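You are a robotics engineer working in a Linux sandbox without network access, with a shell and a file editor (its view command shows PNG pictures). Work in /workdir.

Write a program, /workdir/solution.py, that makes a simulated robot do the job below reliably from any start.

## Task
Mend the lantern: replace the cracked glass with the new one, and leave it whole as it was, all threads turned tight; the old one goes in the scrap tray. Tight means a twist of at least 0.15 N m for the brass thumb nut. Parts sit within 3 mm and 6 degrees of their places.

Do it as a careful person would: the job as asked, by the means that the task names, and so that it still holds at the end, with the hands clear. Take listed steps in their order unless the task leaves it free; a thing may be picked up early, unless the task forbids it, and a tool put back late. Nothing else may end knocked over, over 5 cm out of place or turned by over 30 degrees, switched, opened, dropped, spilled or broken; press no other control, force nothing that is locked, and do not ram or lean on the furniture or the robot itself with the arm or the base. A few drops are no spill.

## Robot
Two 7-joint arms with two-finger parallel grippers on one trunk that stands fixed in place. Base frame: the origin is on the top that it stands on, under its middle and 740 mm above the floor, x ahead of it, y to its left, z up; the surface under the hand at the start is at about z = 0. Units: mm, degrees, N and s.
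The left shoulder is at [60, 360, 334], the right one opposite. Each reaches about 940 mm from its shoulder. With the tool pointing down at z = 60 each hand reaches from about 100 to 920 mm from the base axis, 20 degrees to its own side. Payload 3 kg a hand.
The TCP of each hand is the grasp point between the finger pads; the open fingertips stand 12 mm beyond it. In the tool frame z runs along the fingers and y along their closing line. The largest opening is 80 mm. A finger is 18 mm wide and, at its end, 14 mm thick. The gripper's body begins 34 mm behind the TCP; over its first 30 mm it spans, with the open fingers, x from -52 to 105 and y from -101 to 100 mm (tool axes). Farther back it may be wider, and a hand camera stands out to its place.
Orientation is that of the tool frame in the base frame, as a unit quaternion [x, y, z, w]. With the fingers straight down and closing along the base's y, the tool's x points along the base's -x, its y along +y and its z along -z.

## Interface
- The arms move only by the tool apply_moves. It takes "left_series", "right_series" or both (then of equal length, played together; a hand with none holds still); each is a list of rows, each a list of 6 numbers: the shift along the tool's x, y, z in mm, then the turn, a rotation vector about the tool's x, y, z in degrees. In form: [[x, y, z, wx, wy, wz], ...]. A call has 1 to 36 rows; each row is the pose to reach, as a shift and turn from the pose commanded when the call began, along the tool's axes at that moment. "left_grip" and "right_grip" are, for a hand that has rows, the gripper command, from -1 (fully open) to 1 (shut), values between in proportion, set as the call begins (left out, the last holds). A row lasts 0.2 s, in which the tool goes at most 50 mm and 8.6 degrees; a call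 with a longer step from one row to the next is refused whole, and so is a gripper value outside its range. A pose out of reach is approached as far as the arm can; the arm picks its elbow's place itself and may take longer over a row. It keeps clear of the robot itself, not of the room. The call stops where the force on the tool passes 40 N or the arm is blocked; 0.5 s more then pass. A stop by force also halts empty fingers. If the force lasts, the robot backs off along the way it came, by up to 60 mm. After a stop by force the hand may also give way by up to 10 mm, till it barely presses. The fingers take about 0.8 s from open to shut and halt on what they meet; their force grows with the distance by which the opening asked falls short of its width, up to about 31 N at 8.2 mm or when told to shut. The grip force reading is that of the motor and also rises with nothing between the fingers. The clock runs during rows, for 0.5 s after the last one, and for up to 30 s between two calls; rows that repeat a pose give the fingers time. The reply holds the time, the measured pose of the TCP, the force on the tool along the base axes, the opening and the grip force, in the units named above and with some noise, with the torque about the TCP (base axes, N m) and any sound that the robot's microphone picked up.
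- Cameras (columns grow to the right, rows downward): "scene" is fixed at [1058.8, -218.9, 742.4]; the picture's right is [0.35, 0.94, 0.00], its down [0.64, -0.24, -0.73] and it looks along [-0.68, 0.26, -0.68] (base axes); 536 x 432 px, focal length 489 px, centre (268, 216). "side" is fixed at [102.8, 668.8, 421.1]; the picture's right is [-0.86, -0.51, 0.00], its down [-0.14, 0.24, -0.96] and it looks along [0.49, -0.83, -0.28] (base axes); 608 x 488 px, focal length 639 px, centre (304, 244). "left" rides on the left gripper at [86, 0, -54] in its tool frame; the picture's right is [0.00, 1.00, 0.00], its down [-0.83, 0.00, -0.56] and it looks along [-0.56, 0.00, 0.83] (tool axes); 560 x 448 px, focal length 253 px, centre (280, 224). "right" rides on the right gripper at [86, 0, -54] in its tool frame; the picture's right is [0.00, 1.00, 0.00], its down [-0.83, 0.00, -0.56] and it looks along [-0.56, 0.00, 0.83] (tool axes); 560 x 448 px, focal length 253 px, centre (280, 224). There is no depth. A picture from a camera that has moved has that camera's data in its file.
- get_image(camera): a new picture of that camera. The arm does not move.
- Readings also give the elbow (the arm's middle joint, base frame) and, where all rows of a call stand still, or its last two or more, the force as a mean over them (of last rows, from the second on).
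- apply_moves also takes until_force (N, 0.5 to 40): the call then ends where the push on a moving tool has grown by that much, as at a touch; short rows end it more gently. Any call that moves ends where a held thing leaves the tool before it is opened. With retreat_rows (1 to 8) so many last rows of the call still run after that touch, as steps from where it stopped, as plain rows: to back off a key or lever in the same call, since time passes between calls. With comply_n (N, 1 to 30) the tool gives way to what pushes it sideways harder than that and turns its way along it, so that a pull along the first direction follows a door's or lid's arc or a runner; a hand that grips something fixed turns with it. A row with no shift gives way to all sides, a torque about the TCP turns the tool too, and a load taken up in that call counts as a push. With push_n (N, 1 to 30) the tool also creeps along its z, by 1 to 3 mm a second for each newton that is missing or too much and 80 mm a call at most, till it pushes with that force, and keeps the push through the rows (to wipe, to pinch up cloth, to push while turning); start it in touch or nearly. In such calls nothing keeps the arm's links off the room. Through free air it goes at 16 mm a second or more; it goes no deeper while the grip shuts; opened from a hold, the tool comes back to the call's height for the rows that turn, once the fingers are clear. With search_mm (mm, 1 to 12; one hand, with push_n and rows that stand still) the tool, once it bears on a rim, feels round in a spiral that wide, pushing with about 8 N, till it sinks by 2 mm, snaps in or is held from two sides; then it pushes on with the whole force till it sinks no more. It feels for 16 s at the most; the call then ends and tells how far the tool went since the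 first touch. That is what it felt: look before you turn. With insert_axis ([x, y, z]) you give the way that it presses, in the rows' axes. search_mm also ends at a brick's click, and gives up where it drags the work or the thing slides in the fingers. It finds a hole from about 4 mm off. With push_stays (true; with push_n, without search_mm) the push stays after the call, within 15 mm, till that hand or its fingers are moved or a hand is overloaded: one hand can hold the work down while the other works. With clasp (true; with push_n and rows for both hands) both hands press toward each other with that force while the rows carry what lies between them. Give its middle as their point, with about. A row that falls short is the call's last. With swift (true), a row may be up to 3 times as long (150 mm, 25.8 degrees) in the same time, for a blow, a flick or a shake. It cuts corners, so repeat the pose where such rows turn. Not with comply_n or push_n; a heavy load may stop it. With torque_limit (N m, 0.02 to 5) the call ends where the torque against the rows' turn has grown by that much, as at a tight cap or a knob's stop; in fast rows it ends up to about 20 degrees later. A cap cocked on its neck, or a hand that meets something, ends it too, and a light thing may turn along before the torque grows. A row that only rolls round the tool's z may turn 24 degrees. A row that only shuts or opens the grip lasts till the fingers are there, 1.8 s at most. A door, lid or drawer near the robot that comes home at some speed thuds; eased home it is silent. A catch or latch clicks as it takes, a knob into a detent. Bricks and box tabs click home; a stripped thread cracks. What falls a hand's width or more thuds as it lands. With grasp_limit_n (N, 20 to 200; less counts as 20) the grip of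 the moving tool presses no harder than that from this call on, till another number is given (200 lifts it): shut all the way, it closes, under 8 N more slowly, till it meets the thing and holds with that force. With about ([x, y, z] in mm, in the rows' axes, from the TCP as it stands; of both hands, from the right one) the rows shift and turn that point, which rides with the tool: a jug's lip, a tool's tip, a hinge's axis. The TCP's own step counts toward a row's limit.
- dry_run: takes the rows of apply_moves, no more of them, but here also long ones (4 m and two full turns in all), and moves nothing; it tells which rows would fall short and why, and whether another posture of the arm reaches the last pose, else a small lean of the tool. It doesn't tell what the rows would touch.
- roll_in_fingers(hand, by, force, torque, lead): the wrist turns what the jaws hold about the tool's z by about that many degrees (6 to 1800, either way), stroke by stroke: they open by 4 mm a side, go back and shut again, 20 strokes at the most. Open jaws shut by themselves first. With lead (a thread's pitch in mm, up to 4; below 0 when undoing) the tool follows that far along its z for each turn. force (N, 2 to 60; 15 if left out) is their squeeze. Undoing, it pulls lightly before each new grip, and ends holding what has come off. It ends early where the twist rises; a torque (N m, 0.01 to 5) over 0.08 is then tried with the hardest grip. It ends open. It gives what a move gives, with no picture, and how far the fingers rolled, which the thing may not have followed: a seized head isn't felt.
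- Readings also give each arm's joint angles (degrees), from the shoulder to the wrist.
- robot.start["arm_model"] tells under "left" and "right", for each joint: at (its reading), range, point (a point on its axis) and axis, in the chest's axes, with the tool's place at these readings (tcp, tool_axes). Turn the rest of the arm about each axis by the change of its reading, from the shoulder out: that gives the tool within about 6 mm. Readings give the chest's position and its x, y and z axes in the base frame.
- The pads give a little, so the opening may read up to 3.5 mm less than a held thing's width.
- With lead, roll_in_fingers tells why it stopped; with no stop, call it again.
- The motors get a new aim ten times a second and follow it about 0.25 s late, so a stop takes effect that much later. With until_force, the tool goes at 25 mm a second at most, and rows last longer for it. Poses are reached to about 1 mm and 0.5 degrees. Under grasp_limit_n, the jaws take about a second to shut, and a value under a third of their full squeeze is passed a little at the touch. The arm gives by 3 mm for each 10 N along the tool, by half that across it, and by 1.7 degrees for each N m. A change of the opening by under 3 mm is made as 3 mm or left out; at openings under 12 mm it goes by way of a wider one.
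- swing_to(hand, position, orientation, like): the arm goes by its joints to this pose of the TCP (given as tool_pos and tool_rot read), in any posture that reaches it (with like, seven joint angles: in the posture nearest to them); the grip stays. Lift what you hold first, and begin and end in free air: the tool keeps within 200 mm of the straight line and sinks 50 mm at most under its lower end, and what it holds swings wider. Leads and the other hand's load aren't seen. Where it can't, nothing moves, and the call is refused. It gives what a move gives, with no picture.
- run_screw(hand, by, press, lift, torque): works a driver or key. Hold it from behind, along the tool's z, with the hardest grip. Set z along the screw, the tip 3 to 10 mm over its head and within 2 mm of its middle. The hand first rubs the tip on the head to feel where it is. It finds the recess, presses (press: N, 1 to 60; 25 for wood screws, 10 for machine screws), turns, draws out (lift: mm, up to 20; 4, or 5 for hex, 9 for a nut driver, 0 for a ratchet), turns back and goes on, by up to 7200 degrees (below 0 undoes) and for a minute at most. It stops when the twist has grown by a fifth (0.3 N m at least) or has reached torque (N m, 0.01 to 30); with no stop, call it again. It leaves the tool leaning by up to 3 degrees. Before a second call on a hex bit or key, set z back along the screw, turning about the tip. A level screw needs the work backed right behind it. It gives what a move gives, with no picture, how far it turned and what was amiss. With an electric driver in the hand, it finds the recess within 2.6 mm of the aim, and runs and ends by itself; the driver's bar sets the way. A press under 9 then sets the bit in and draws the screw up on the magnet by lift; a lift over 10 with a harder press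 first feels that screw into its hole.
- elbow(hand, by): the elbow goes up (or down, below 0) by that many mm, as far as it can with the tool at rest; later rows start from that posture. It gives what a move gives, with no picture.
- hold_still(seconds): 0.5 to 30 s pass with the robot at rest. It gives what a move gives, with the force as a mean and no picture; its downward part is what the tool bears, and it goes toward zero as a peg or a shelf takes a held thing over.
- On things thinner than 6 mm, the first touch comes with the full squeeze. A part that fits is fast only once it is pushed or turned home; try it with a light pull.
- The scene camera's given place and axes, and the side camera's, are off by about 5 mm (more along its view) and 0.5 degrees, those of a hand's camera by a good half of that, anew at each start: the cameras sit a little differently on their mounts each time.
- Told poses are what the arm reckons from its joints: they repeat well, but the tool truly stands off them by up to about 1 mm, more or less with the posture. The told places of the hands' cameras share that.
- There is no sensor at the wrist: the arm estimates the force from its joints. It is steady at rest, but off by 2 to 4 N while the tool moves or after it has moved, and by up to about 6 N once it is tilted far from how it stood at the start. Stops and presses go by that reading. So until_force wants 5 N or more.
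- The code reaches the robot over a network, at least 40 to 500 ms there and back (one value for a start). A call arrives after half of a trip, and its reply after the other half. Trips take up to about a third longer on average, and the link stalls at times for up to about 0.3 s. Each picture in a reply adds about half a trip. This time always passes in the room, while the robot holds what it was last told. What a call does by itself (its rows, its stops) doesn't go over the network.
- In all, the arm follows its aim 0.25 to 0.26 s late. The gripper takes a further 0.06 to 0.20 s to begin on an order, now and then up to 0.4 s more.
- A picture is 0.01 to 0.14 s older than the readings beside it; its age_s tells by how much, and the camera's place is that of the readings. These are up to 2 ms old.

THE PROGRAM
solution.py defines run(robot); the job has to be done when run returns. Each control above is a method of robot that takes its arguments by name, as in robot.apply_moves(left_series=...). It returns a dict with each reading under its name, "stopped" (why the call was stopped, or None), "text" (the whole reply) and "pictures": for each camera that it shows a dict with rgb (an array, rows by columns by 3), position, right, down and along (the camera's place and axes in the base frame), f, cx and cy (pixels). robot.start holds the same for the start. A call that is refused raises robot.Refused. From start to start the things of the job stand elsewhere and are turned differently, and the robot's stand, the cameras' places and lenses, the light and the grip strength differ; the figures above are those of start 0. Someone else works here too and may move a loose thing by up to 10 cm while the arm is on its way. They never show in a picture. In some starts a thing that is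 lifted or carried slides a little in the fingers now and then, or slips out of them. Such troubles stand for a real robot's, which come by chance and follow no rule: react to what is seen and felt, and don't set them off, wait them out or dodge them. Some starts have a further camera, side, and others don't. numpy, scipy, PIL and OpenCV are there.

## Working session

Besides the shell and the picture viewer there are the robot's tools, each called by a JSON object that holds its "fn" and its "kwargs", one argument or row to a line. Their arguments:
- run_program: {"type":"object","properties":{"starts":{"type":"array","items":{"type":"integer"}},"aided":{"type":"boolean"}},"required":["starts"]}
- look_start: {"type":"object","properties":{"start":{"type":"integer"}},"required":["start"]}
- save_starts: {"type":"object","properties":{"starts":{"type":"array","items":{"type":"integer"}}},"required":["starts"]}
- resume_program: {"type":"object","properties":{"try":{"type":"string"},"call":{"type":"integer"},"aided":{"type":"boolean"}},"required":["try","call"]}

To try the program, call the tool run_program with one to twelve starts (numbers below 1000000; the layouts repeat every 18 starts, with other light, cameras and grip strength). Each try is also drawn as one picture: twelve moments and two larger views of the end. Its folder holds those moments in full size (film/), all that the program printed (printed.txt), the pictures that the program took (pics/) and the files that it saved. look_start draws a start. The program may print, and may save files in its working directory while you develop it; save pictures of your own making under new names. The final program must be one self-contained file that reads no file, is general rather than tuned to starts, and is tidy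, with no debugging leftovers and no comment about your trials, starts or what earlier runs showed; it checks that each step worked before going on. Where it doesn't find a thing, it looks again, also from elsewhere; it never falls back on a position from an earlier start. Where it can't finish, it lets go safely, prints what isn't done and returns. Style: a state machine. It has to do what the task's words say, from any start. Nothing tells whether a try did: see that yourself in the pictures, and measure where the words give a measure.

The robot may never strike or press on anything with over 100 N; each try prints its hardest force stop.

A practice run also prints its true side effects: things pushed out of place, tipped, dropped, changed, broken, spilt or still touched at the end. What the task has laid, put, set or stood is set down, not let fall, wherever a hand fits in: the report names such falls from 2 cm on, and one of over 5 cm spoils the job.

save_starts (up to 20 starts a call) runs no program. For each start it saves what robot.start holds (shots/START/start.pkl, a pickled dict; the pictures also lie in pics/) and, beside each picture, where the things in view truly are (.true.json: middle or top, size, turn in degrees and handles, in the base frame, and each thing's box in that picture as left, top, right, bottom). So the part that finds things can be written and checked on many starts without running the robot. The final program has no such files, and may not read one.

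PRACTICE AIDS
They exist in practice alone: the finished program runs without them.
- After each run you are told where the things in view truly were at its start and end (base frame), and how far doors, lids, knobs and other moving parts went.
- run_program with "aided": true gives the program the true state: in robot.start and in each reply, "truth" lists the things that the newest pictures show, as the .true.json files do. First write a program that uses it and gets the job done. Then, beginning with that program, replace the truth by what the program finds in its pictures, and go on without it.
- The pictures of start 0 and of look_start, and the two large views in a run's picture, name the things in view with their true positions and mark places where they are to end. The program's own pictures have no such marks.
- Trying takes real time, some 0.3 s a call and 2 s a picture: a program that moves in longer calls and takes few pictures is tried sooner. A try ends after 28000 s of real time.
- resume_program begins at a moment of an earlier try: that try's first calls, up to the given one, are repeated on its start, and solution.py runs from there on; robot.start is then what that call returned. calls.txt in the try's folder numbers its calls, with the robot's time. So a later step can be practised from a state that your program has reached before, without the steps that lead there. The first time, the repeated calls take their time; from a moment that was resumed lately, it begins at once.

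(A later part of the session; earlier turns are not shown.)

{"fn": "run_program", "kwargs": {
  "starts": [0,1,2,3,4,7,11,5,13,16],
  "aided": true
}}

```text
start 0: the program ran to its end; ended at 1262 s after 950 calls; force stops 0; side effects: none; picture: runs/017_start0/film.png
truly, at the start (base frame, mm): glass middle [233.0, 79.0, 55.0], turned 7.0 degrees; lantern roof middle [389.0, -35.0, 161.0], turned 135.0 degrees; brass thumb nut middle [428.0, -74.0, 137.0], turned 135.0 degrees; brass thumb nut middle [350.0, 3.0, 137.0], turned 135.0 degrees; cracked glass middle [389.0, -35.0, 73.0], turned 135.0 degrees; lantern scrap top [620.0, -150.0, 4.0], turned 154.0 degrees; leaflet middle [225.0, -255.0, 133.0], turned 126.0 degrees; scrap tray middle [620.0, -150.0, 18.0], turned 154.0 degrees; lantern foot middle [389.0, -35.0, 71.0], turned 135.0 degrees
truly, at the end (base frame, mm): glass middle [400.0, -7.0, 73.0], turned 93.0 degrees; lantern roof middle [400.0, -8.0, 161.0], turned 117.0 degrees; brass thumb nut middle [426.0, -56.0, 138.0], turned 161.0 degrees; brass thumb nut middle [376.0, 42.0, 137.0], turned -143.0 degrees; cracked glass middle [618.0, -145.0, 59.0], turned 28.0 degrees; lantern scrap top [620.0, -150.0, 4.0], turned 154.0 degrees; lantern foot middle [401.0, -7.0, 71.0], turned 117.0 degrees
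The lantern is mended, and the cracked glass is in the tray.

start 1: the program ran to its end; ended at 1468 s after 989 calls; force stops 0; side effects: lantern foot was pushed out of place; picture: runs/017_start1/film.png
truly, at the start (base frame, mm): glass middle [400.0, 156.0, 55.0], turned -89.0 degrees; lantern roof middle [460.0, -35.0, 161.0], turned 135.0 degrees; brass thumb nut middle [499.0, -74.0, 137.0], turned 135.0 degrees; brass thumb nut middle [421.0, 4.0, 137.0], turned 135.0 degrees; cracked glass middle [460.0, -35.0, 73.0], turned 135.0 degrees; lantern scrap top [539.0, -205.0, 4.0], turned 38.0 degrees; scrap tray middle [539.0, -205.0, 18.0], turned 38.0 degrees
truly, at the end (base frame, mm): glass middle [551.0, -45.0, 73.0], turned -113.0 degrees; lantern roof middle [550.0, -46.0, 161.0], turned -155.0 degrees; brass thumb nut middle [501.0, -69.0, 138.0], turned 94.0 degrees; brass thumb nut middle [600.0, -21.0, 137.0], turned -20.0 degrees; cracked glass middle [539.0, -219.0, 59.0], turned 25.0 degrees; lantern scrap top [537.0, -213.0, 4.0], turned 37.0 degrees; lantern foot middle [551.0, -45.0, 71.0], turned 26.0 degrees; scrap tray middle [537.0, -213.0, 18.0], turned 37.0 degrees; leaflet middle [218.0, -174.0, 133.0], turned 136.0 degrees
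SEAT_ROOF: the roof left the fingers
SEAT_ROOF: the lantern is not in sight
SET_NUT: the nut left the fingers
SET_NUT: the nut left the fingers
TIGHTEN: the lantern has turned
TIGHTEN: the lantern has turned
TIGHTEN: the lantern has turned
TIGHTEN: the lantern has turned
TIGHTEN: the lantern has turned
TIGHTEN: the lantern has turned
Not done.

start 2: the program ran to its end; ended at 1227 s after 938 calls; force stops 0; side effects: lantern foot was pushed out of place; picture: runs/017_start2/film.png
truly, at the start (base frame, mm): glass middle [354.0, 132.0, 55.0], turned 0.0 degrees; lantern roof middle [460.0, -35.0, 161.0], turned 135.0 degrees; brass thumb nut middle [498.0, -74.0, 137.0], turned 135.0 degrees; brass thumb nut middle [421.0, 3.0, 137.0], turned 135.0 degrees; cracked glass middle [460.0, -35.0, 73.0], turned 135.0 degrees; lantern scrap top [639.0, -162.0, 4.0], turned 156.0 degrees; scrap tray middle [639.0, -162.0, 18.0], turned 156.0 degrees; lantern foot middle [460.0, -35.0, 71.0], turned 135.0 degrees
truly, at the end (base frame, mm): glass middle [536.0, -30.0, 73.0], turned -25.0 degrees; lantern roof middle [534.0, -31.0, 161.0], turned 40.0 degrees; brass thumb nut middle [494.0, -66.0, 138.0], turned -24.0 degrees; brass thumb nut middle [577.0, 6.0, 137.0], turned -21.0 degrees; cracked glass middle [641.0, -161.0, 59.0], turned 119.0 degrees; lantern scrap top [639.0, -162.0, 4.0], turned 156.0 degrees; lantern foot middle [536.0, -30.0, 71.0], turned 41.0 degrees; scrap tray middle [639.0, -162.0, 18.0], turned 156.0 degrees; leaflet middle [250.0, -149.0, 133.0], turned 143.0 degrees
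SET_NUT: the nut does not go into its place
TIGHTEN: the lantern has turned
TIGHTEN: the lantern has turned
TIGHTEN: the lantern has turned
TIGHTEN: the lantern has turned
TIGHTEN: the lantern has turned
TIGHTEN: the lantern has turned
Not done.

start 3: the program ran to its end; ended at 616 s after 409 calls; force stops 0; side effects: lantern roof is still touched; picture: runs/017_start3/film.png
truly, at the start (base frame, mm): glass middle [506.0, 138.0, 55.0], turned 4.0 degrees; lantern roof middle [495.0, -71.0, 161.0], turned 135.0 degrees; brass thumb nut middle [534.0, -110.0, 137.0], turned 135.0 degrees; brass thumb nut middle [456.0, -32.0, 137.0], turned 135.0 degrees; cracked glass middle [495.0, -71.0, 73.0], turned 135.0 degrees; lantern scrap top [712.0, -217.0, 4.0], turned 155.0 degrees; leaflet middle [279.0, -258.0, 133.0], turned 135.0 degrees; lantern foot middle [495.0, -71.0, 71.0], turned 135.0 degrees; scrap tray middle [712.0, -217.0, 18.0], turned 155.0 degrees
truly, at the end (base frame, mm): glass middle [491.0, -74.0, 73.0], turned 97.0 degrees; lantern roof middle [404.0, -34.0, 218.0], turned -115.0 degrees; brass thumb nut middle [664.0, -37.0, 6.0], turned 95.0 degrees; brass thumb nut middle [551.0, -243.0, 6.0], turned 132.0 degrees; cracked glass middle [714.0, -220.0, 59.0], turned 50.0 degrees; lantern scrap top [712.0, -217.0, 4.0], turned 155.0 degrees; lantern foot middle [491.0, -74.0, 71.0], turned 135.0 degrees; leaflet middle [279.0, -258.0, 133.0], turned 135.0 degrees; scrap tray middle [712.0, -217.0, 18.0], turned 155.0 degrees
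SEAT_ROOF: the lantern has moved
SEAT_ROOF: the lantern is not in sight
SEAT_ROOF: the lantern has moved
SEAT_ROOF: the lantern is not in sight
SEAT_ROOF: the lantern is not in sight
SEAT_ROOF: the lantern has moved
Not done.

start 4: the program ran to its end; ended at 1157 s after 853 calls; force stops 0; side effects: lantern foot was pushed out of place; lantern nut1 is still touched; picture: runs/017_start4/film.png
truly, at the start (base frame, mm): glass middle [306.0, 70.0, 55.0], turned 52.0 degrees; lantern roof middle [495.0, -71.0, 161.0], turned 135.0 degrees; brass thumb nut middle [534.0, -110.0, 137.0], turned 135.0 degrees; brass thumb nut middle [456.0, -32.0, 137.0], turned 135.0 degrees; cracked glass middle [495.0, -71.0, 73.0], turned 135.0 degrees; lantern scrap top [680.0, -188.0, 4.0], turned 132.0 degrees; leaflet middle [330.0, -237.0, 133.0], turned 128.0 degrees; scrap tray middle [680.0, -188.0, 18.0], turned 132.0 degrees; lantern foot middle [495.0, -71.0, 71.0], turned 135.0 degrees
truly, at the end (base frame, mm): glass middle [507.0, 9.0, 73.0], turned 88.0 degrees; lantern roof middle [507.0, 10.0, 161.0], turned -108.0 degrees; brass thumb nut middle [358.0, 281.0, 82.0], turned -7.0 degrees; brass thumb nut middle [491.0, -44.0, 137.0], turned 33.0 degrees; cracked glass middle [675.0, -187.0, 59.0], turned -158.0 degrees; lantern scrap top [680.0, -188.0, 4.0], turned 132.0 degrees; lantern foot middle [507.0, 9.0, 71.0], turned -107.0 degrees
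UNSCREW: the lantern turns along with the nut
UNSCREW: the lantern turns along with the nut
UNSCREW: the fingers missed the nut
SEAT_ROOF: the lantern is not in sight
SEAT_ROOF: the lantern is not in sight
SEAT_ROOF: the lantern is not in sight
SEAT_ROOF: the lantern is not in sight
SET_NUT: the right arm finds no way
SET_NUT: the right arm finds no way
SET_NUT: the right arm finds no way
SET_NUT: the right arm finds no way
SET_NUT: the right arm finds no way
SET_NUT: the right arm finds no way
Not done.

start 7: the program ran to its end; ended at 340 s after 1005 calls; force stops 0; side effects: lantern nut1 is still touched; picture: runs/017_start7/film.png
truly, at the start (base frame, mm): glass middle [23.0, 198.0, 55.0], turned -44.0 degrees; lantern roof middle [247.0, 318.0, 161.0], turned -135.0 degrees; brass thumb nut middle [286.0, 357.0, 137.0], turned -135.0 degrees; brass thumb nut middle [209.0, 279.0, 137.0], turned -135.0 degrees; cracked glass middle [247.0, 318.0, 73.0], turned -135.0 degrees; lantern scrap top [337.0, 510.0, 4.0], turned -150.0 degrees; leaflet middle [470.0, 137.0, 133.0], turned -149.0 degrees; scrap tray middle [337.0, 510.0, 18.0], turned -150.0 degrees; lantern foot middle [247.0, 318.0, 71.0], turned -135.0 degrees
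truly, at the end (base frame, mm): glass middle [23.0, 198.0, 55.0], turned -44.0 degrees; lantern roof middle [247.0, 314.0, 161.0], turned -132.0 degrees; brass thumb nut middle [177.0, 10.0, 225.0], turned -78.0 degrees; brass thumb nut middle [210.0, 273.0, 137.0], turned -132.0 degrees; cracked glass middle [246.0, 314.0, 73.0], turned -132.0 degrees; lantern scrap top [337.0, 510.0, 4.0], turned -150.0 degrees; leaflet middle [470.0, 137.0, 133.0], turned -149.0 degrees; lantern foot middle [247.0, 314.0, 71.0], turned -132.0 degrees; scrap tray middle [337.0, 510.0, 18.0], turned -150.0 degrees
PUT_ASIDE: the right arm finds no way
PUT_ASIDE: the right arm finds no way
PUT_ASIDE: the right arm finds no way
PUT_ASIDE: the right arm finds no way
PUT_ASIDE: the right arm finds no way
PUT_ASIDE: the right arm finds no way
Not done.

start 11: the program ran to its end; ended at 1482 s after 1057 calls; force stops 0; side effects: lantern foot was pushed out of place; picture: runs/017_start11/film.png
truly, at the start (base frame, mm): glass middle [106.0, 143.0, 55.0], turned 78.0 degrees; lantern roof middle [389.0, 35.0, 161.0], turned 135.0 degrees; brass thumb nut middle [428.0, -4.0, 137.0], turned 135.0 degrees; brass thumb nut middle [350.0, 74.0, 137.0], turned 135.0 degrees; cracked glass middle [389.0, 35.0, 73.0], turned 135.0 degrees; lantern scrap top [526.0, -98.0, 4.0], turned 106.0 degrees; scrap tray middle [526.0, -98.0, 18.0], turned 106.0 degrees; lantern foot middle [389.0, 35.0, 71.0], turned 135.0 degrees; leaflet middle [261.0, -190.0, 133.0], turned 131.0 degrees
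truly, at the end (base frame, mm): glass middle [448.0, 61.0, 73.0], turned 78.0 degrees; lantern roof middle [447.0, 60.0, 161.0], turned 63.0 degrees; brass thumb nut middle [423.0, 11.0, 138.0], turned -97.0 degrees; brass thumb nut middle [473.0, 109.0, 137.0], turned 164.0 degrees; cracked glass middle [523.0, -101.0, 59.0], turned 37.0 degrees; lantern scrap top [526.0, -98.0, 4.0], turned 106.0 degrees; scrap tray middle [526.0, -98.0, 18.0], turned 106.0 degrees; lantern foot middle [448.0, 60.0, 71.0], turned 63.0 degrees
SET_NUT: the nut does not go into its place
PUT_ASIDE: the nut does not come to stand
PUT_ASIDE: the nut does not come to stand
TIGHTEN: the lantern has turned
TIGHTEN: the lantern has turned
TIGHTEN: the lantern has turned
TIGHTEN: the lantern has turned
The lantern is mended, and the cracked glass is in the tray.

start 5: the program ran to its end; ended at 751 s after 452 calls; force stops 0; side effects: none; picture: runs/017_start5/film.png
truly, at the start (base frame, mm): glass middle [314.0, 68.0, 55.0], turned 97.0 degrees; lantern roof middle [389.0, -35.0, 161.0], turned 135.0 degrees; brass thumb nut middle [428.0, -74.0, 137.0], turned 135.0 degrees; brass thumb nut middle [350.0, 3.0, 137.0], turned 135.0 degrees; cracked glass middle [389.0, -35.0, 73.0], turned 135.0 degrees; lantern scrap top [508.0, -179.0, 4.0], turned 110.0 degrees; scrap tray middle [508.0, -179.0, 18.0], turned 110.0 degrees; leaflet middle [193.0, -219.0, 133.0], turned 135.0 degrees; lantern foot middle [389.0, -35.0, 71.0], turned 135.0 degrees
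truly, at the end (base frame, mm): glass middle [479.0, 117.0, 31.0], turned -36.0 degrees; lantern roof middle [436.0, 142.0, 33.0], turned 159.0 degrees; brass thumb nut middle [588.0, -44.0, 6.0], turned 69.0 degrees; brass thumb nut middle [554.0, 45.0, 6.0], turned -60.0 degrees; cracked glass middle [505.0, -188.0, 59.0], turned 43.0 degrees; lantern scrap top [508.0, -179.0, 4.0], turned 110.0 degrees
SEAT_GLASS: the new glass left the fingers
SEARCH: the new glass is not in sight
SEARCH: the new glass is not in sight
SEARCH: the new glass is not in sight
SEARCH: the new glass is not in sight
SEARCH: the new glass is not in sight
SEARCH: the new glass is not in sight
Not done.

start 13: the program ran to its end; ended at 668 s after 371 calls; force stops 0; side effects: none; picture: runs/017_start13/film.png
truly, at the start (base frame, mm): glass middle [343.0, 17.0, 55.0], turned -150.0 degrees; lantern roof middle [460.0, -106.0, 161.0], turned 135.0 degrees; brass thumb nut middle [498.0, -145.0, 137.0], turned 135.0 degrees; brass thumb nut middle [421.0, -67.0, 137.0], turned 135.0 degrees; cracked glass middle [460.0, -106.0, 73.0], turned 135.0 degrees; lantern scrap top [611.0, -290.0, 4.0], turned 106.0 degrees; leaflet middle [323.0, -333.0, 133.0], turned 133.0 degrees; lantern foot middle [460.0, -106.0, 71.0], turned 135.0 degrees; scrap tray middle [611.0, -290.0, 18.0], turned 106.0 degrees
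truly, at the end (base frame, mm): glass middle [343.0, 17.0, 55.0], turned -150.0 degrees; lantern roof middle [556.0, -13.0, 26.0], turned 129.0 degrees; brass thumb nut middle [631.0, -45.0, 6.0], turned -21.0 degrees; brass thumb nut middle [660.0, -120.0, 6.0], turned 58.0 degrees; cracked glass middle [459.0, -106.0, 73.0], turned 134.0 degrees; lantern scrap top [611.0, -290.0, 4.0], turned 106.0 degrees
PUT_ASIDE: the nut does not come to stand
PUT_ASIDE: the roof left the fingers
PICK_UP: the cracked glass left the fingers
PICK_UP: the cracked glass is not where it was
PICK_UP: the right arm finds no way
PICK_UP: the right arm finds no way
PICK_UP: the right arm finds no way
PICK_UP: the right arm finds no way
Not done.

start 16: the program ran to its end; ended at 1305 s after 898 calls; force stops 0; side effects: none; picture: runs/017_start16/film.png
truly, at the start (base frame, mm): glass middle [363.0, 68.0, 55.0], turned -171.0 degrees; lantern roof middle [460.0, -35.0, 161.0], turned 135.0 degrees; brass thumb nut middle [498.0, -74.0, 137.0], turned 135.0 degrees; brass thumb nut middle [421.0, 3.0, 137.0], turned 135.0 degrees; cracked glass middle [460.0, -35.0, 73.0], turned 135.0 degrees; lantern scrap top [611.0, -198.0, 4.0], turned 164.0 degrees; leaflet middle [229.0, -167.0, 133.0], turned 142.0 degrees; scrap tray middle [611.0, -198.0, 18.0], turned 164.0 degrees; lantern foot middle [460.0, -35.0, 71.0], turned 135.0 degrees
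truly, at the end (base frame, mm): glass middle [455.0, -25.0, 73.0], turned -130.0 degrees; lantern roof middle [454.0, -26.0, 161.0], turned 103.0 degrees; brass thumb nut middle [468.0, -79.0, 137.0], turned -139.0 degrees; brass thumb nut middle [442.0, 28.0, 137.0], turned -170.0 degrees; cracked glass middle [608.0, -198.0, 59.0], turned 40.0 degrees; lantern scrap top [611.0, -198.0, 4.0], turned 164.0 degrees; lantern foot middle [455.0, -25.0, 71.0], turned 103.0 degrees
The lantern is mended, and the cracked glass is in the tray.
```

```bash
cd /workdir && cat dev/p1_view.py dev/p2_find.py
```

```text
# ---------------------------------------------------------------------------------- pictures

# Mixes of red, green and blue that are high on a material and low on what lies round it.
CHANNELS = {"brass": (0, 1, -1), "copper": (1, -1, 0), "not copper": (-1, 1, 0), "iron": (-1, 0, 0.5),
            "dark": (-0.5, -0.5, 0), "frost": (-0.5, 0, 1)}


def log_colour(rgb):
    """Redness, yellowness and brightness, as logarithms."""
    logs = np.log(cv2.GaussianBlur(rgb, (0, 0), 0.7) + 8.0)
    return np.dstack([logs[..., 0] - logs[..., 1], logs[..., 1] - logs[..., 2], logs.mean(-1)])


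def wood_colour(rgb):
    """The commonest yellowish colour of a picture: the table's, under this camera's cast."""
    colours = log_colour(rgb.astype(np.float32)).reshape(-1, 3)
    counts, reds, yellows = np.histogram2d(colours[:, 0], colours[:, 1], (40, 24), ((-0.1, 0.3), (0.2, 0.44)))
    i, j = np.unravel_index(ndimage.gaussian_filter(counts, 1.5).argmax(), counts.shape)
    near = length(colours[:, :2] - [reds[i], yellows[j]]) < 0.04
    return np.median(colours[near], axis=0) if near.any() else np.array([0.13, 0.3, 5.0])


class Camera:
    """What is learnt about a camera: the error of its told mount, and the table's colour in it."""

    def __init__(self):
        self.mount = np.zeros(6)
        self.wood = None
        self.calibrated = False


class View:
    """A picture, with what hides things in it: the robot's limbs (two ends and a radius each), the hand
    that carries the camera, and that hand's load (clouds of points)."""

    def __init__(self, picture, camera, limbs=(), tool=None, opening=0.0, load=()):
        self.rgb = picture["rgb"].astype(np.float32)
        axes = np.array([picture["right"], picture["down"], picture["along"]]).T
        self.told = Pose(picture["position"], Rotation.from_matrix(axes).as_matrix())
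        self.focal = picture["f"]
        self.centre = np.array([picture["cx"], picture["cy"]]) - 0.5
        self.camera, self.limbs, self.tool, self.opening, self.load = camera, limbs, tool, opening, load
        self.wood = wood_colour(self.rgb) if camera.wood is None else camera.wood
        self.maps = {}

    def showing_load(self):
        view = copy.copy(self)
        view.load, view.maps = (), {name: values for name, values in self.maps.items() if name != "open"}
        return view

    def eye(self, mount=None):
        mount = self.camera.mount if mount is None else mount
        return self.told * Pose(mount[:3], turn(mount[3:]))

    def project(self, points, mount=None):
        seen = self.eye(mount).inverse()(points)
        return seen[..., :2] / np.maximum(seen[..., 2:], 1e-3) * self.focal + self.centre

    def onto_plane(self, pixels, z):
        eye = self.eye()
        flat = (np.asarray(pixels, float) - self.centre) / self.focal
        rays = np.concatenate([flat, np.ones(flat.shape[:-1] + (1,))], -1) @ eye.axes.T
        return eye.place + rays * ((z - eye.place[2]) / np.minimum(rays[..., 2:], -1e-3))

    def map(self, name):
        if name not in self.maps:
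            self.maps[name] = np.ascontiguousarray(self.make_map(name), np.float32)
        return self.maps[name]

    def make_map(self, name):
        if name in CHANNELS:
            return cv2.GaussianBlur(self.rgb @ np.float32(CHANNELS[name]), (0, 0), 0.6)
        if name == "colour":
            return log_colour(self.rgb) - self.wood
        if name == "open":
            return self.open_area()
        red, yellow, bright = np.moveaxis(self.map("colour"), -1, 0)
        if name == "is wood":
            return (abs(red - 0.01) < 0.08) & (abs(yellow - 0.03) < 0.1) & (bright > -0.9)
        if name == "is copper":
            return (red > 0.11) & (yellow < red + 0.15) & (yellow > -0.15)
        if name == "is smoky":
            return (bright < -0.5) & (red < 0.03)
        if name == "is brass":
            return (yellow > 0.3) & (yellow > red + 0.2)
        if name == "is dark":
            return (bright < -0.45) & (red < 0.0) & (yellow < -0.1)
        if name == "is grey":
            return (yellow < -0.19) & (red < 0.02)
        if name == "is paper":
            return (yellow < -0.17) & (red < 0.02) & (bright > -0.3)
        if name == "streak":
            blue = np.log(self.map("frost").clip(-20) + 80.0)
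            hat = cv2.morphologyEx(blue, cv2.MORPH_TOPHAT, cv2.getStructuringElement(cv2.MORPH_ELLIPSE, (9, 9)))
            return cv2.GaussianBlur(np.clip(hat / 0.25, 0.0, 1.0), (0, 0), 1.2)
        raise KeyError(name)

    def open_area(self):
        """One where the picture is not hidden by the robot."""
        ball = np.r_[ring(1.0, 0.0, 8), ring(0.7, 0.7, 6), ring(0.7, -0.7, 6)]
        bodies = [(np.linspace(start, end, 4)[:, None] + radius * ball).reshape(-1, 3) for start, end, radius in self.limbs]
        if self.tool is not None:
            gap, slack = self.opening / 2, 0.5 if self.camera.calibrated else 6.0
            boxes = [((-9, 9), (side * gap, side * (gap + 14)), (-10, 12)) for side in (-1, 1)]
            boxes += [((-11, 11), (side * (gap + 4), side * (gap + 30)), (-45, -10)) for side in (-1, 1)]
            boxes += [((-30, 22), (-100, 100), (-50, -36))]
            for box in boxes:
                spans = [(min(span) - slack, max(span) + slack) for span in box]
                bodies.append(self.tool(np.stack(np.meshgrid(*spans), -1).reshape(-1, 3)))
        area = np.zeros(self.rgb.shape[:2], np.uint8)
        area[2:-2, 2:-2] = 1
        for points in bodies + list(self.load):
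            points = points[self.eye().inverse()(points)[:, 2] > 10.0]
            if len(points):
                cv2.fillConvexPoly(area, cv2.convexHull(self.project(points).astype(np.int32)), 0)
        return area

    def read(self, name, pixels, method=cv2.INTER_LINEAR):
        """A map's values at pixels (an array of any shape by 2); zero outside the picture."""
        count = int(np.prod(pixels.shape[:-1]))
        flat = np.zeros((-(-count // 1024) * 1024, 2), np.float32)
        flat[:count] = pixels.reshape(-1, 2).clip(-99, 9999)
        values = cv2.remap(self.map(name), flat.reshape(-1, 1024, 2), None, method)
        return values.ravel()[:count].reshape(pixels.shape[:-1])


def share(views, name, points):
    """For each row of points: the mean of a map over those in sight, and what part of them is in sight."""
    total = sightings = 0.0
    for view in views:
        pixels = view.project(points)
        in_sight = view.read("open", pixels)
        total = total + view.read(name, pixels) * in_sight
        sightings = sightings + in_sight
    seen = np.minimum(sightings, 1.0).mean(-1)
    return (total / np.maximum(sightings, 1.0)).mean(-1) / np.maximum(seen, 0.4), seen


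# ---------------------------------------------------------------------------------- fitting outlines

# An edge belongs to an upright cylinder: its outline round both ends ("rim") or its two sides
# ("wall"), with the channel higher inside; or a stripe of any colour round its wall ("band") or on
# its top ("lip").  A solid hides what lies behind it.  A shape is taken as seen when, in each
# channel, the share of the edges in sight that match is enough.
Edge = namedtuple("Edge", "kind channel x radius bottom top count")
Solid = namedtuple("Solid", "x radius bottom top")
Shape = namedtuple("Shape", "edges solids enough")
Matches = namedtuple("Matches", "points pixels normals found slack channels")
Fit = namedtuple("Fit", "pose support good")

NUT = Shape([Edge("rim", "brass", 0, NUT_R, NUT_H, NUT_H, 48),
             Edge("rim", "dark", 0, NUT_HOLE_R, NUT_H, NUT_H, 12)], [], 0.55)
ROD_TIP = Shape([Edge("wall", "brass", 0, ROD_R, NUT_SEAT + 2, ROD_TOP - 3, 24)], [], 0.6)
ROOF = Shape([Edge("rim", "copper", 0, ROOF_R, 0, ROOF_T, 90)]
             + [Edge("rim", "not copper", x, ROOF_HOLE_R, ROOF_T, ROOF_T, 20) for x in (-ROD_OFFSET, ROD_OFFSET)],
             [Solid(0, CHIMNEY_R + 1, 10, CHIMNEY_TOP), Solid(0, 9, CHIMNEY_TOP, ROOF_H), Solid(0, 24, 5, 10)], 0.4)
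GLASS = Shape([Edge("band", "any", 0, GLASS_R, low, high, 48) for low, high in GLASS_BANDS]
              + [Edge("lip", "any", 0, GLASS_R, GLASS_H, GLASS_H, 48)], [], 0.42)


def lantern_shape(roof, nuts, glass):
    """The lantern with or without roof and glass.  nuts gives for each rod the height of its nut, or None."""
    edges, solids = [Edge("rim", "iron", 0, FOOT_R, 0, FOOT_EDGE, 72)], [Solid(0, CANDLE_R + 2, FOOT_H, CANDLE_TOP)]
    if glass:
        solids.append(Solid(0, GLASS_R + 2, FOOT_H, COLLAR_TOP))
    if roof:
        solids += [Solid(s.x, s.radius, s.bottom + COLLAR_TOP, s.top + COLLAR_TOP) for s in ROOF.solids]
        solids.append(Solid(0, ROOF_R + 2, COLLAR_TOP, NUT_SEAT - 1))
    if nuts == [NUT_SEAT, NUT_SEAT]:
        edges.append(Edge("rim", "copper", 0, ROOF_R, COLLAR_TOP, NUT_SEAT, 60))
    for x, z in zip((ROD_OFFSET, -ROD_OFFSET), nuts):
        if z is not None:
            edges.append(Edge("rim", "brass", x, NUT_R, z + NUT_H, z + NUT_H, 40))
        elif roof:
            edges.append(ROD_TIP.edges[0]._replace(x=x))
        else:
            edges.append(Edge("rim", "brass", x, COLLAR_R, COLLAR_TOP - 4.7, COLLAR_TOP, 40))
            solids.append(Solid(x, ROD_R + 0.5, COLLAR_TOP + 1, ROD_TOP))
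    return Shape(edges, solids, 0.35)


def outline(edge, eye):
    """Points of an edge as seen from an eye, with tangents and the way outward (a stripe's half width)."""
    centre, angles = np.array([edge.x, 0.0, 0.0]), np.arange(edge.count) * 360.0 / edge.count
    if edge.kind == "wall":
        graze = np.degrees(np.arccos(min(edge.radius / length((eye - centre)[:2]), 1.0)))
        radial = heading(bearing(eye - centre) + graze * np.resize([1, -1], edge.count))
        heights = np.linspace(edge.bottom, edge.top, edge.count)[:, None] * UP
        return centre + edge.radius * radial + heights, np.tile(UP, (edge.count, 1)), radial
    radial = heading(angles)
    base, tangent = centre + edge.radius * radial, np.cross(UP, radial)
    if edge.kind == "rim":
        facing = ((eye - base) * radial).sum(-1) > 0
        return base + np.where(facing, edge.bottom, edge.top)[:, None] * UP, tangent, radial
    half = ((edge.top - edge.bottom) * UP + (edge.kind == "lip") * (GLASS_R - GLASS_BORE_R) * radial) / 2
    return base + edge.top * UP - half, tangent, half


def hidden(points, eye, solids):
    behind = np.zeros(len(points), bool)
    rise = eye[2] - points[:, 2]
    for solid in solids:
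        for z in np.linspace(solid.bottom, solid.top, 6):
            part = (z - points[:, 2]) / np.where(abs(rise) < 1e-6, 1e-6, rise)
            crossing = points + part[:, None] * (eye - points)
            behind |= (part > 0) & (part < 1) & (np.hypot(crossing[:, 0] - solid.x, crossing[:, 1]) < solid.radius)
    return behind


def edge_strength(view, edge, places, normals, widths):
    """How much an edge shows at places in a picture (points by steps by 2)."""
    def fall(name, at):
        return (view.read(name, at - 0.8 * normals[:, None], cv2.INTER_CUBIC)
                - view.read(name, at + 0.8 * normals[:, None], cv2.INTER_CUBIC))
    if edge.channel != "any":
        return fall(edge.channel, places)
    half = (normals * np.maximum(widths, 1.2)[:, None])[:, None]
    first, second = (np.stack([fall(name, places + side * half) for name in ("dark", "frost")], -1) for side in (-1, 1))
    return (length(first - second) - 0.7 * length(first + second)) / 2


def find_edges(view, shape, pose, mount, reach):
    """Looks across the expected edges for the real ones."""
    eye = pose.inverse()(view.eye(mount).place)
    steps = np.arange(-reach - 0.5, reach + 0.51, 0.5)
    results = []
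    for edge in shape.edges:
        points, tangent, outward = outline(edge, eye)
        pixels = view.project(pose(points), mount)
        along = view.project(pose(points + 0.1 * tangent), mount) - pixels
        normals = along[:, ::-1] * [1, -1] / np.maximum(length(along), 1e-9)[:, None]
        out = ((view.project(pose(points + outward), mount) - pixels) * normals).sum(-1)
        normals *= np.sign(out)[:, None]
        keep = (view.read("open", pixels) > 0.99) & ~hidden(points, eye, shape.solids)
        keep &= abs(out) > (0.6 if edge.channel == "any" else 0.1)
        if not keep.any():
            continue
        points, pixels, normals = points[keep], pixels[keep], normals[keep]
        strength = edge_strength(view, edge, pixels[:, None] + steps[:, None] * normals[:, None], normals, abs(out[keep]))
        peak = (strength[:, 1:-1] * np.exp(-0.5 * (steps[1:-1] / reach) ** 2)).argmax(-1) + 1
        before, top, after = (strength[np.arange(len(peak)), peak + k] for k in (-1, 0, 1))
        offset = steps[peak] + (0.25 * (before - after) / np.minimum(before - 2 * top + after, -1e-6)).clip(-0.5, 0.5)
        found = (top > 5.0) & (top >= 0.93 * np.maximum(before, after))
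        slack = np.maximum(0.6 * view.focal / length(points - eye), 1.0)
        results.append((points, pixels + offset[:, None] * normals, normals, found, slack, [edge.channel] * len(found)))
    return Matches(*[np.concatenate(column) for column in zip(*results)]) if results else None


def fit(views, shape, pose, freedom, reach=8.0, camera=None):
    """Moves a pose till the shape's edges lie on those in the views.

    freedom says how far the pose may be off: three shifts and three turns along the part's own axes.
    With a camera, its mount is fitted too.
    """
    spread = np.r_[freedom, [10.0] * 3 + [1.0] * 3 if camera else [0.0] * 6]
    free = np.flatnonzero(spread)
    values = np.r_[np.zeros(6), camera.mount if camera else np.zeros(6)]

    def unpack(v):
        return pose * Pose(v[:3], turn(v[3:6])), v[6:] if camera else None

    def misses(v, sights):
        moved, mount = unpack(v)
        return np.concatenate([((view.project(moved(m.points), mount) - m.pixels) * m.normals).sum(-1) for view, m in sights])

    for width in (reach, reach, max(reach / 2, 2.5), max(reach / 4, 2.5), 2.5):
        sights = [(view, find_edges(view, shape, *unpack(values), width)) for view in views]
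        sights = [sight for sight in sights if sight[1]]
        if not sights:
            return Fit(pose, 0.0, False)
        found = np.concatenate([m.found for _, m in sights])
        for softness in (1.0, 0.6, 0.3, 0.2):
            miss = misses(values, sights)
            slopes = np.stack([(misses(values + 0.01 * np.eye(12)[k], sights) - miss) / 0.01 for k in free], -1)
            weighted = slopes.T * (found / (1.0 + (miss / (softness * width)) ** 2))
            prior = 1.0 / spread[free] ** 2
            values[free] -= np.linalg.solve(weighted @ slopes + np.diag(prior), weighted @ miss + prior * values[free])
    match = found & (abs(misses(values, sights)) < np.concatenate([m.slack for _, m in sights]))
    channels = np.concatenate([m.channels for _, m in sights])
    support = min([match[channels == name].mean() for name in set(channels) if (channels == name).sum() >= 10], default=0.0)
    good = support >= shape.enough and len(match) >= 0.2 * sum(edge.count for edge in shape.edges)
    if camera and good:
        camera.mount, camera.calibrated = values[6:], True
    return Fit(unpack(values)[0], float(support), good)


def best_fit(views, shape, poses, freedom, reach=8.0):
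    return max((fit(views, shape, pose, freedom, reach) for pose in poses), key=lambda result: (result.good, result.support))


STANDING = (20, 20, 0, 0, 0, 0)
STANDING_TURNED = (20, 20, 0, 0, 0, 20)
SCREWED = (10, 10, 10, 0, 0, 0)

# ---------------------------------------------------------------------------------- finding things

WORK_CENTRE, WORK_REACH = np.array([350.0, 0.0, 0.0]), 700.0


def best_place(score, centre, reach, step, yaws=(0.0,), allowed=None):
    """The allowed upright pose with the highest score(places, yaw): on a grid, then on a finer one."""
    best = (0.0, at_height(centre, 0), 0.0)
    places, yaw_step = grid(centre, reach, step), (yaws[1] - yaws[0] if len(yaws) > 1 else 0.0)
    for _ in range(2):
        places = places[allowed(places)] if allowed else places
        for yaw in yaws if len(places) else ():
            values = score(places, yaw)
            if values.max() > best[0]:
                best = (float(values.max()), places[values.argmax()], float(yaw))
        places = grid(best[1], step, step / 4)
        yaws = np.unique(best[2] + yaw_step * np.linspace(-1, 1, 9))
    return Pose.upright(best[1], best[2]), best[0]


def toward_eye(view, places, radius, z, angles):
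    """Points round each place, at the given angles from the side that faces the camera."""
    return places[:, None] + radius * heading(bearing(view.eye().place - places)[:, None] + angles) + z * UP


def find_lantern(views, centre=WORK_CENTRE, reach=WORK_REACH):
    """The closed lantern: a copper disc of the roof's size with the dark foot showing beneath it."""
    def score(places, _):
        total = 0.0
        for view in views:
            inside = share([view], "is copper", places[:, None] + ring(58, NUT_SEAT, 20))[0]
            outside = share([view], "is copper", places[:, None] + ring(90, NUT_SEAT, 20))[0]
            foot = share([view], "is dark", toward_eye(view, places, 62, 12, np.linspace(-40, 40, 6)))[0]
            total = total + (inside - outside).clip(0) * (0.25 + 0.75 * foot)
        return total
    return best_place(score, centre, reach, 10.0)


def find_foot(views, centre, reach):
    """The lantern in any state, by its dark foot with the table round it."""
    def score(places, _):
        total = 0.0
        for view in views:
            side = np.linspace(-70, 70, 12)
            inside = share([view], "is dark", toward_eye(view, places, 64, 12, side))[0]
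            outside = share([view], "is dark", toward_eye(view, places, 82, 0, side))[0]
            total = total + (inside - outside).clip(0)
        return total / len(views)
    return best_place(score, centre, reach, 6.0)


def find_rod_line(views, place):
    """The yaw (of two opposite ones) at which both nuts show on the closed lantern."""
    yaws = np.arange(0.0, 180.0, 1.0)
    patch = np.concatenate([ring(radius, NUT_SEAT + NUT_H, 6) for radius in (3.5, 7.0)])
    values = sum(share(views, "is brass", at_height(place, 0) + side * ROD_OFFSET * heading(yaws)[:, None] + patch)[0]
                 for side in (-1, 1))
    return float(yaws[ndimage.gaussian_filter1d(values, 2.0, mode="wrap").argmax()])


def rectangle(half_x, half_y, z, count):
    """Points along the sides of a rectangle, short of its corners."""
    t, one = np.linspace(-0.8, 0.8, count), np.ones(count)
    sides = np.concatenate([np.c_[t, one], np.c_[t, -one], np.c_[one, t], np.c_[-one, t]])
    return np.c_[sides * [half_x, half_y], np.full(len(sides), z)]


def find_tray(views, centre, reach, allowed):
    """A grey rectangle of the tray's size with the table round it."""
    x, y = TRAY_SIZE[0] / 2, TRAY_SIZE[1] / 2
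    inside = np.r_[rectangle(x - 9, y - 9, TRAY_H, 4), rectangle(x / 2, y / 2, 20, 2)]
    outside = np.r_[rectangle(x + 12, y + 12, TRAY_H, 4), rectangle(x + 12, y + 12, 0, 4)]

    def score(places, yaw):
        spin = Pose.upright(np.zeros(3), yaw)
        grey, seen = share(views, "is grey", places[:, None] + spin(inside))
        return grey * share(views, "is wood", places[:, None] + spin(outside))[0] * seen
    return best_place(score, centre, reach, 14.0, np.arange(0.0, 180.0, 20.0), allowed)


def find_leaflet(views, lantern):
    """The leaning sheet, by its white border and the table before it.  It faces along its own -y."""
    width, depth, height = LEAFLET_SIZE

    def face(across, up):
        across, up = np.broadcast_arrays(across, up)
        return np.stack([across * width / 2, (up - 0.5) * depth, up * height], -1)

    along, rising = np.linspace(-0.9, 0.9, 8), np.linspace(0.1, 0.9, 5)
    inside = np.r_[face(along, 0.05), face(-0.93, rising), face(0.93, rising), face(along[::2], 0.5)]
    before = face(along, 0.0) - [0, 14, 0]
    beside = np.r_[face(-1.08, rising), face(1.08, rising)]

    def score(places, yaw):
        spin = Pose.upright(np.zeros(3), yaw)
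        fronts = [view for view in views if (view.eye().place - lantern.place) @ spin([0, -height, depth]) > 0]
        faces_lantern = (lantern.place - places) @ spin.axes[:, 1] < -depth / 2 - FOOT_R
        values = np.zeros(len(places))
        if fronts and faces_lantern.any():
            chosen = places[faces_lantern, None]
            white, seen = share(fronts, "is paper", chosen + spin(inside))
            values[faces_lantern] = ((white - 0.6 * share(fronts, "is paper", chosen + spin(beside))[0]).clip(0)
                                     * share(fronts, "is wood", chosen + spin(before))[0] * seen)
        return values
    return best_place(score, lantern.place, 420.0, 16.0, np.arange(0.0, 360.0, 8.0))


def find_new_glass(views, centre, reach, allowed):
    """Upright: thin pale rings, one over the other, with the table round them."""
    rings = [(GLASS_R, np.mean(band)) for band in GLASS_BANDS] + [(GLASS_R - 2, GLASS_H)]
    on = np.concatenate([ring(radius, z, 14) for radius, z in rings])
    beside = np.concatenate([ring(radius + 10, z, 14) for radius, z in rings])
    around = np.r_[ring(GLASS_R + 16, 0, 8), ring(GLASS_R + 16, GLASS_H, 8)]

    def score(places, _):
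        streak, seen = share(views, "streak", places[:, None] + on)
        wood = share(views, "is wood", places[:, None] + around)[0]
        return (streak - share(views, "streak", places[:, None] + beside)[0]) * (wood / 0.6).clip(0, 1) * seen
    return best_place(score, centre, reach, 4.0, allowed=allowed)


def find_old_glass(views, centre, reach, allowed):
    """Upright: a dark column of the glass's size."""
    def score(places, _):
        total = 0.0
        for view in views:
            def wall(radius, angles):
                return np.concatenate([toward_eye(view, places, radius, z, angles) for z in (6, 30, 60, 90)], 1)
            total = total + (share([view], "is smoky", wall(GLASS_R - 4, np.array([-75, -30, 30, 75])))[0]
                             - share([view], "is smoky", wall(GLASS_R + 8, np.array([-75, 75])))[0]).clip(0)
        return total / len(views)
    return best_place(score, centre, reach, 4.0, allowed=allowed)


def find_disc(views, name, radius, z, centre, reach, allowed):
    """A level disc of one material, with none of it close round it."""
    inside, outside = ring(0.7 * radius, z, 12), ring(1.1 * radius + 7, z, 12)

    def score(places, _):
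        within, seen = share(views, name, places[:, None] + inside)
        return (within - share(views, name, places[:, None] + outside)[0]) * seen
    return best_place(score, centre, reach, radius / 4 if radius < 30 else 8.0, allowed=allowed)


def find_nut(views, centre, reach, allowed):
    return find_disc(views, "is brass", NUT_R, NUT_H, centre, reach, allowed)


def find_roof(views, centre, reach, allowed):
    pose, score = find_disc(views, "is copper", ROOF_R, ROOF_T, centre, reach, allowed)
    place = fit(views, ROOF._replace(edges=ROOF.edges[:1]), pose, STANDING, 16.0).pose.place
    turns = [Pose.upright(place, yaw) for yaw in np.arange(0.0, 180.0, 7.5)]
    return best_fit(views, ROOF, turns, STANDING_TURNED, 6.0).pose, score


class TableMap:
    """Where the views show bare table, and how far each place is from anything else."""
    REACH, STEP = 600.0, 5.0

    def __init__(self, views, centre):
        self.corner = centre[:2] - self.REACH
        places = grid(centre, self.REACH, self.STEP)
        side = int(round(np.sqrt(len(places))))
        self.places = places.reshape(side, side, 3)
        wood = np.zeros((side, side), bool)
        for view in views:
            seen = share([view], "is wood", places[:, None])[0].reshape(side, side)
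            wood |= ndimage.uniform_filter(seen, 5) > 0.55
        self.wood = ndimage.binary_opening(wood, iterations=3)
        labels, count = ndimage.label(self.wood)
        if count:
            self.wood = labels == np.bincount(labels[self.wood]).argmax()
        hull = np.zeros((side, side), np.uint8)
        if self.wood.any():
            cv2.fillConvexPoly(hull, cv2.convexHull(np.argwhere(self.wood)[:, ::-1].astype(np.int32)), 1)
        self.to_edge = ndimage.distance_transform_edt(np.pad(hull, 1))[1:-1, 1:-1] * self.STEP

    def lookup(self, table, places):
        cells = np.round((np.asarray(places)[..., :2] - self.corner) / self.STEP).astype(int).clip(0, len(table) - 1)
        return table[cells[..., 0], cells[..., 1]]

    def edge_distance(self, places):
        return self.lookup(self.to_edge, places)

    def bare(self, places):
        return self.lookup(self.wood, places)
```

```bash
cd /workdir && cat dev/lg.py dev/sh.py; python3 dev/sh.py 017 | cut -c1-260 | head -150
```

```text
"""lg.py RUN from to [grep]"""
import sys,re
a,b=int(sys.argv[2]),int(sys.argv[3])
for l in open(f'/workdir/runs/{sys.argv[1]}/dev.txt'):
    m=re.match(r'\[(\d+) ',l)
    if m and a<=int(m[1])<=b and (len(sys.argv)<5 or re.search(sys.argv[4],l)):
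        l=re.sub(r'\s+',' ',l); l=re.sub(r"\{'(right|left)_grip': ([-\d.]{1,4})\d*\}",r'G\2',l); l=re.sub(r' t\d+\.\d\]',']',l,count=1)
        print(l.replace('; the commanded pose is now the measured one','')[:230])
"""sh.py RUN [pattern] : condensed log"""
import sys,re,glob
for d in sorted(glob.glob(f'/workdir/runs/{sys.argv[1]}*'),key=lambda d:int(d.split('start')[-1])):
    L=open(d+'/dev.txt').read().split('\n'); print('==',d.split('/')[-1])
    out=[]
    for l in L:
        m=re.match(r'\[(\d+) t([\d.]+)\] (STATE|PRINT|REFUSED) (.*)',l)
        if m and m[3]=='STATE': out.append(f"{m[4].split(' dry')[0].replace(' None','').lower()}@{m[1]}")
        elif m: out.append(f"\n   !!{m[1]} {m[4][:110]}\n  ")
        elif 'Error' in l: out.append('\n   '+l[:200])
    print('  ',' '.join(out),L[-2][:14])
== 017_start0
   survey@0 unscrew nut@24 put_aside nut@187 unscrew nut@196 put_aside nut@357 pick_up roof@366 put_aside roof@380 pick_up cracked glass@389 scrap cracked glass@403 pick_up new glass@412 seat_glass new glass@426 pick_up roof@437 seat_roof roof@449 pick_up nut@
   !!950 The lantern is mended, and the cracked glass is in the tray.
   [950 t1261.4] 
== 017_start1
   survey@0 unscrew nut@24 put_aside nut@156 unscrew nut@165 put_aside nut@287 pick_up roof@296 put_aside roof@310 pick_up cracked glass@319 scrap cracked glass@331 pick_up new glass@340 seat_glass new glass@352 pick_up roof@363 seat_roof roof@375 
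   !!377 SEAT_ROOF: the roof left the fingers
   search roof@379 pick_up roof@388 seat_roof roof@402 
   !!407 SEAT_ROOF: the lantern is not in sight
   seat_roof roof@408 pick_up nut@423 set_nut nut@436 
   !!438 SET_NUT: the nut left the fingers
   search nut@440 pick_up nut@449 set_nut nut@459 
   !!461 SET_NUT: the nut left the fingers
   search nut@463 pick_up nut@472 set_nut nut@483 tighten nut@500 pick_up nut@702 set_nut nut@714 tighten nut@727 
   !!850 TIGHTEN: the lantern has turned
   tighten nut@852 
   !!885 TIGHTEN: the lantern has turned
   tighten nut@887 
   !!904 TIGHTEN: the lantern has turned
   tighten nut@906 
   !!945 TIGHTEN: the lantern has turned
   tighten nut@947 
   !!966 TIGHTEN: the lantern has turned
   tighten nut@968 
   !!987 TIGHTEN: the lantern has turned
   
   !!989 Not done.
   [989 t1468.3] 
== 017_start2
   survey@0 unscrew nut@24 put_aside nut@153 unscrew nut@163 put_aside nut@288 pick_up roof@297 put_aside roof@309 pick_up cracked glass@318 scrap cracked glass@332 pick_up new glass@342 seat_glass new glass@355 pick_up roof@366 seat_roof roof@380 pick_up nut@
   !!629 SET_NUT: the nut does not go into its place
   put_aside nut@630 pick_up nut@639 set_nut nut@652 tighten nut@668 
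   !!833 TIGHTEN: the lantern has turned
   tighten nut@835 
   !!852 TIGHTEN: the lantern has turned
   tighten nut@854 
   !!873 TIGHTEN: the lantern has turned
   tighten nut@875 
   !!894 TIGHTEN: the lantern has turned
   tighten nut@896 
   !!915 TIGHTEN: the lantern has turned
   tighten nut@917 
   !!936 TIGHTEN: the lantern has turned
   
   !!938 Not done.
   [938 t1227.1] 
== 017_start3
   survey@0 unscrew nut@24 put_aside nut@151 unscrew nut@161 put_aside nut@283 pick_up roof@292 put_aside roof@305 pick_up cracked glass@314 scrap cracked glass@326 pick_up new glass@336 seat_glass new glass@350 pick_up roof@361 seat_roof roof@373 
   !!378 SEAT_ROOF: the lantern has moved
   seat_roof roof@379 
   !!384 SEAT_ROOF: the lantern is not in sight
   seat_roof roof@385 
   !!390 SEAT_ROOF: the lantern has moved
   seat_roof roof@391 
   !!396 SEAT_ROOF: the lantern is not in sight
   seat_roof roof@397 
   !!402 SEAT_ROOF: the lantern is not in sight
   seat_roof roof@403 
   !!408 SEAT_ROOF: the lantern has moved
   
   !!409 Not done.
   [409 t616.4] P
== 017_start4
   survey@0 unscrew nut@24 
   !!42 UNSCREW: the lantern turns along with the nut
   unscrew nut@44 
   !!59 UNSCREW: the lantern turns along with the nut
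   unscrew nut@61 
   !!95 UNSCREW: the fingers missed the nut
   unscrew nut@97 put_aside nut@211 unscrew nut@221 put_aside nut@498 pick_up roof@507 put_aside roof@521 pick_up cracked glass@530 scrap cracked glass@544 pick_up new glass@553 seat_glass new glass@566 pick_up roof@577 seat_roof roof@589 
   !!594 SEAT_ROOF: the lantern is not in sight
   seat_roof roof@595 
   !!600 SEAT_ROOF: the lantern is not in sight
   seat_roof roof@601 
   !!606 SEAT_ROOF: the lantern is not in sight
   seat_roof roof@607 
   !!612 SEAT_ROOF: the lantern is not in sight
   seat_roof roof@613 pick_up nut@627 set_nut nut@640 tighten nut@657 pick_up nut@835 set_nut nut@847 
   !!847 SET_NUT: the right arm finds no way
   set_nut nut@848 
   !!848 SET_NUT: the right arm finds no way
   set_nut nut@849 
   !!849 SET_NUT: the right arm finds no way
   set_nut nut@850 
   !!850 SET_NUT: the right arm finds no way
   set_nut nut@851 
   !!851 SET_NUT: the right arm finds no way
   set_nut nut@852 
   !!852 SET_NUT: the right arm finds no way
   
   !!853 Not done.
   [853 t1156.7] 
== 017_start5
   survey@0 unscrew nut@24 put_aside nut@181 unscrew nut@191 put_aside nut@319 pick_up roof@328 put_aside roof@342 pick_up cracked glass@351 scrap cracked glass@365 pick_up new glass@374 seat_glass new glass@388 
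   !!390 SEAT_GLASS: the new glass left the fingers
   search new glass@392 
   !!401 SEARCH: the new glass is not in sight
   search new glass@402 
   !!411 SEARCH: the new glass is not in sight
   search new glass@412 
   !!421 SEARCH: the new glass is not in sight
   search new glass@422 
   !!431 SEARCH: the new glass is not in sight
   search new glass@432 
   !!441 SEARCH: the new glass is not in sight
   search new glass@442 
   !!451 SEARCH: the new glass is not in sight
   
   !!452 Not done.
   [452 t751.2] P
== 017_start7
   survey@0 unscrew nut@72 put_aside nut@203 
   !!349 PUT_ASIDE: the right arm finds no way
   put_aside nut@350 
   !!480 PUT_ASIDE: the right arm finds no way
   put_aside nut@481 
   !!611 PUT_ASIDE: the right arm finds no way
   put_aside nut@612 
   !!742 PUT_ASIDE: the right arm finds no way
   put_aside nut@743 
   !!873 PUT_ASIDE: the right arm finds no way
   put_aside nut@874 
   !!1004 PUT_ASIDE: the right arm finds no way
   
   !!1005 Not done.
   [1005 t339.8] 
== 017_start11
   survey@0 unscrew nut@24 put_aside nut@185 unscrew nut@194 put_aside nut@320 pick_up roof@329 put_aside roof@341 pick_up cracked glass@350 scrap cracked glass@364 pick_up new glass@374 seat_glass new glass@386 pick_up roof@396 seat_roof roof@410 pick_up nut@
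   !!682 SET_NUT: the nut does not go into its place
   put_aside nut@683 
   !!691 PUT_ASIDE: the nut does not come to stand
   put_aside nut@692 
   !!699 PUT_ASIDE: the nut does not come to stand
   put_aside nut@700 pick_up nut@710 set_nut nut@724 tighten nut@740 
   !!867 TIGHTEN: the lantern has turned
   tighten nut@869 
   !!886 TIGHTEN: the lantern has turned
   tighten nut@888 
   !!935 TIGHTEN: the lantern has turned
   tighten nut@937 
   !!999 TIGHTEN: the lantern has turned
   tighten nut@1001 inspect@1048 done@1057 
   !!1057 The lantern is mended, and the cracked glass is in the tray.
   [1057 t1482.0]
== 017_start13
   survey@0 unscrew nut@24 put_aside nut@151 unscrew nut@160 put_aside nut@288 
   !!296 PUT_ASIDE: the nut does not come to stand
   put_aside nut@297 pick_up roof@307 put_aside roof@319 
   !!321 PUT_ASIDE: the roof left the fingers
   search roof@323 pick_up cracked glass@332 
```

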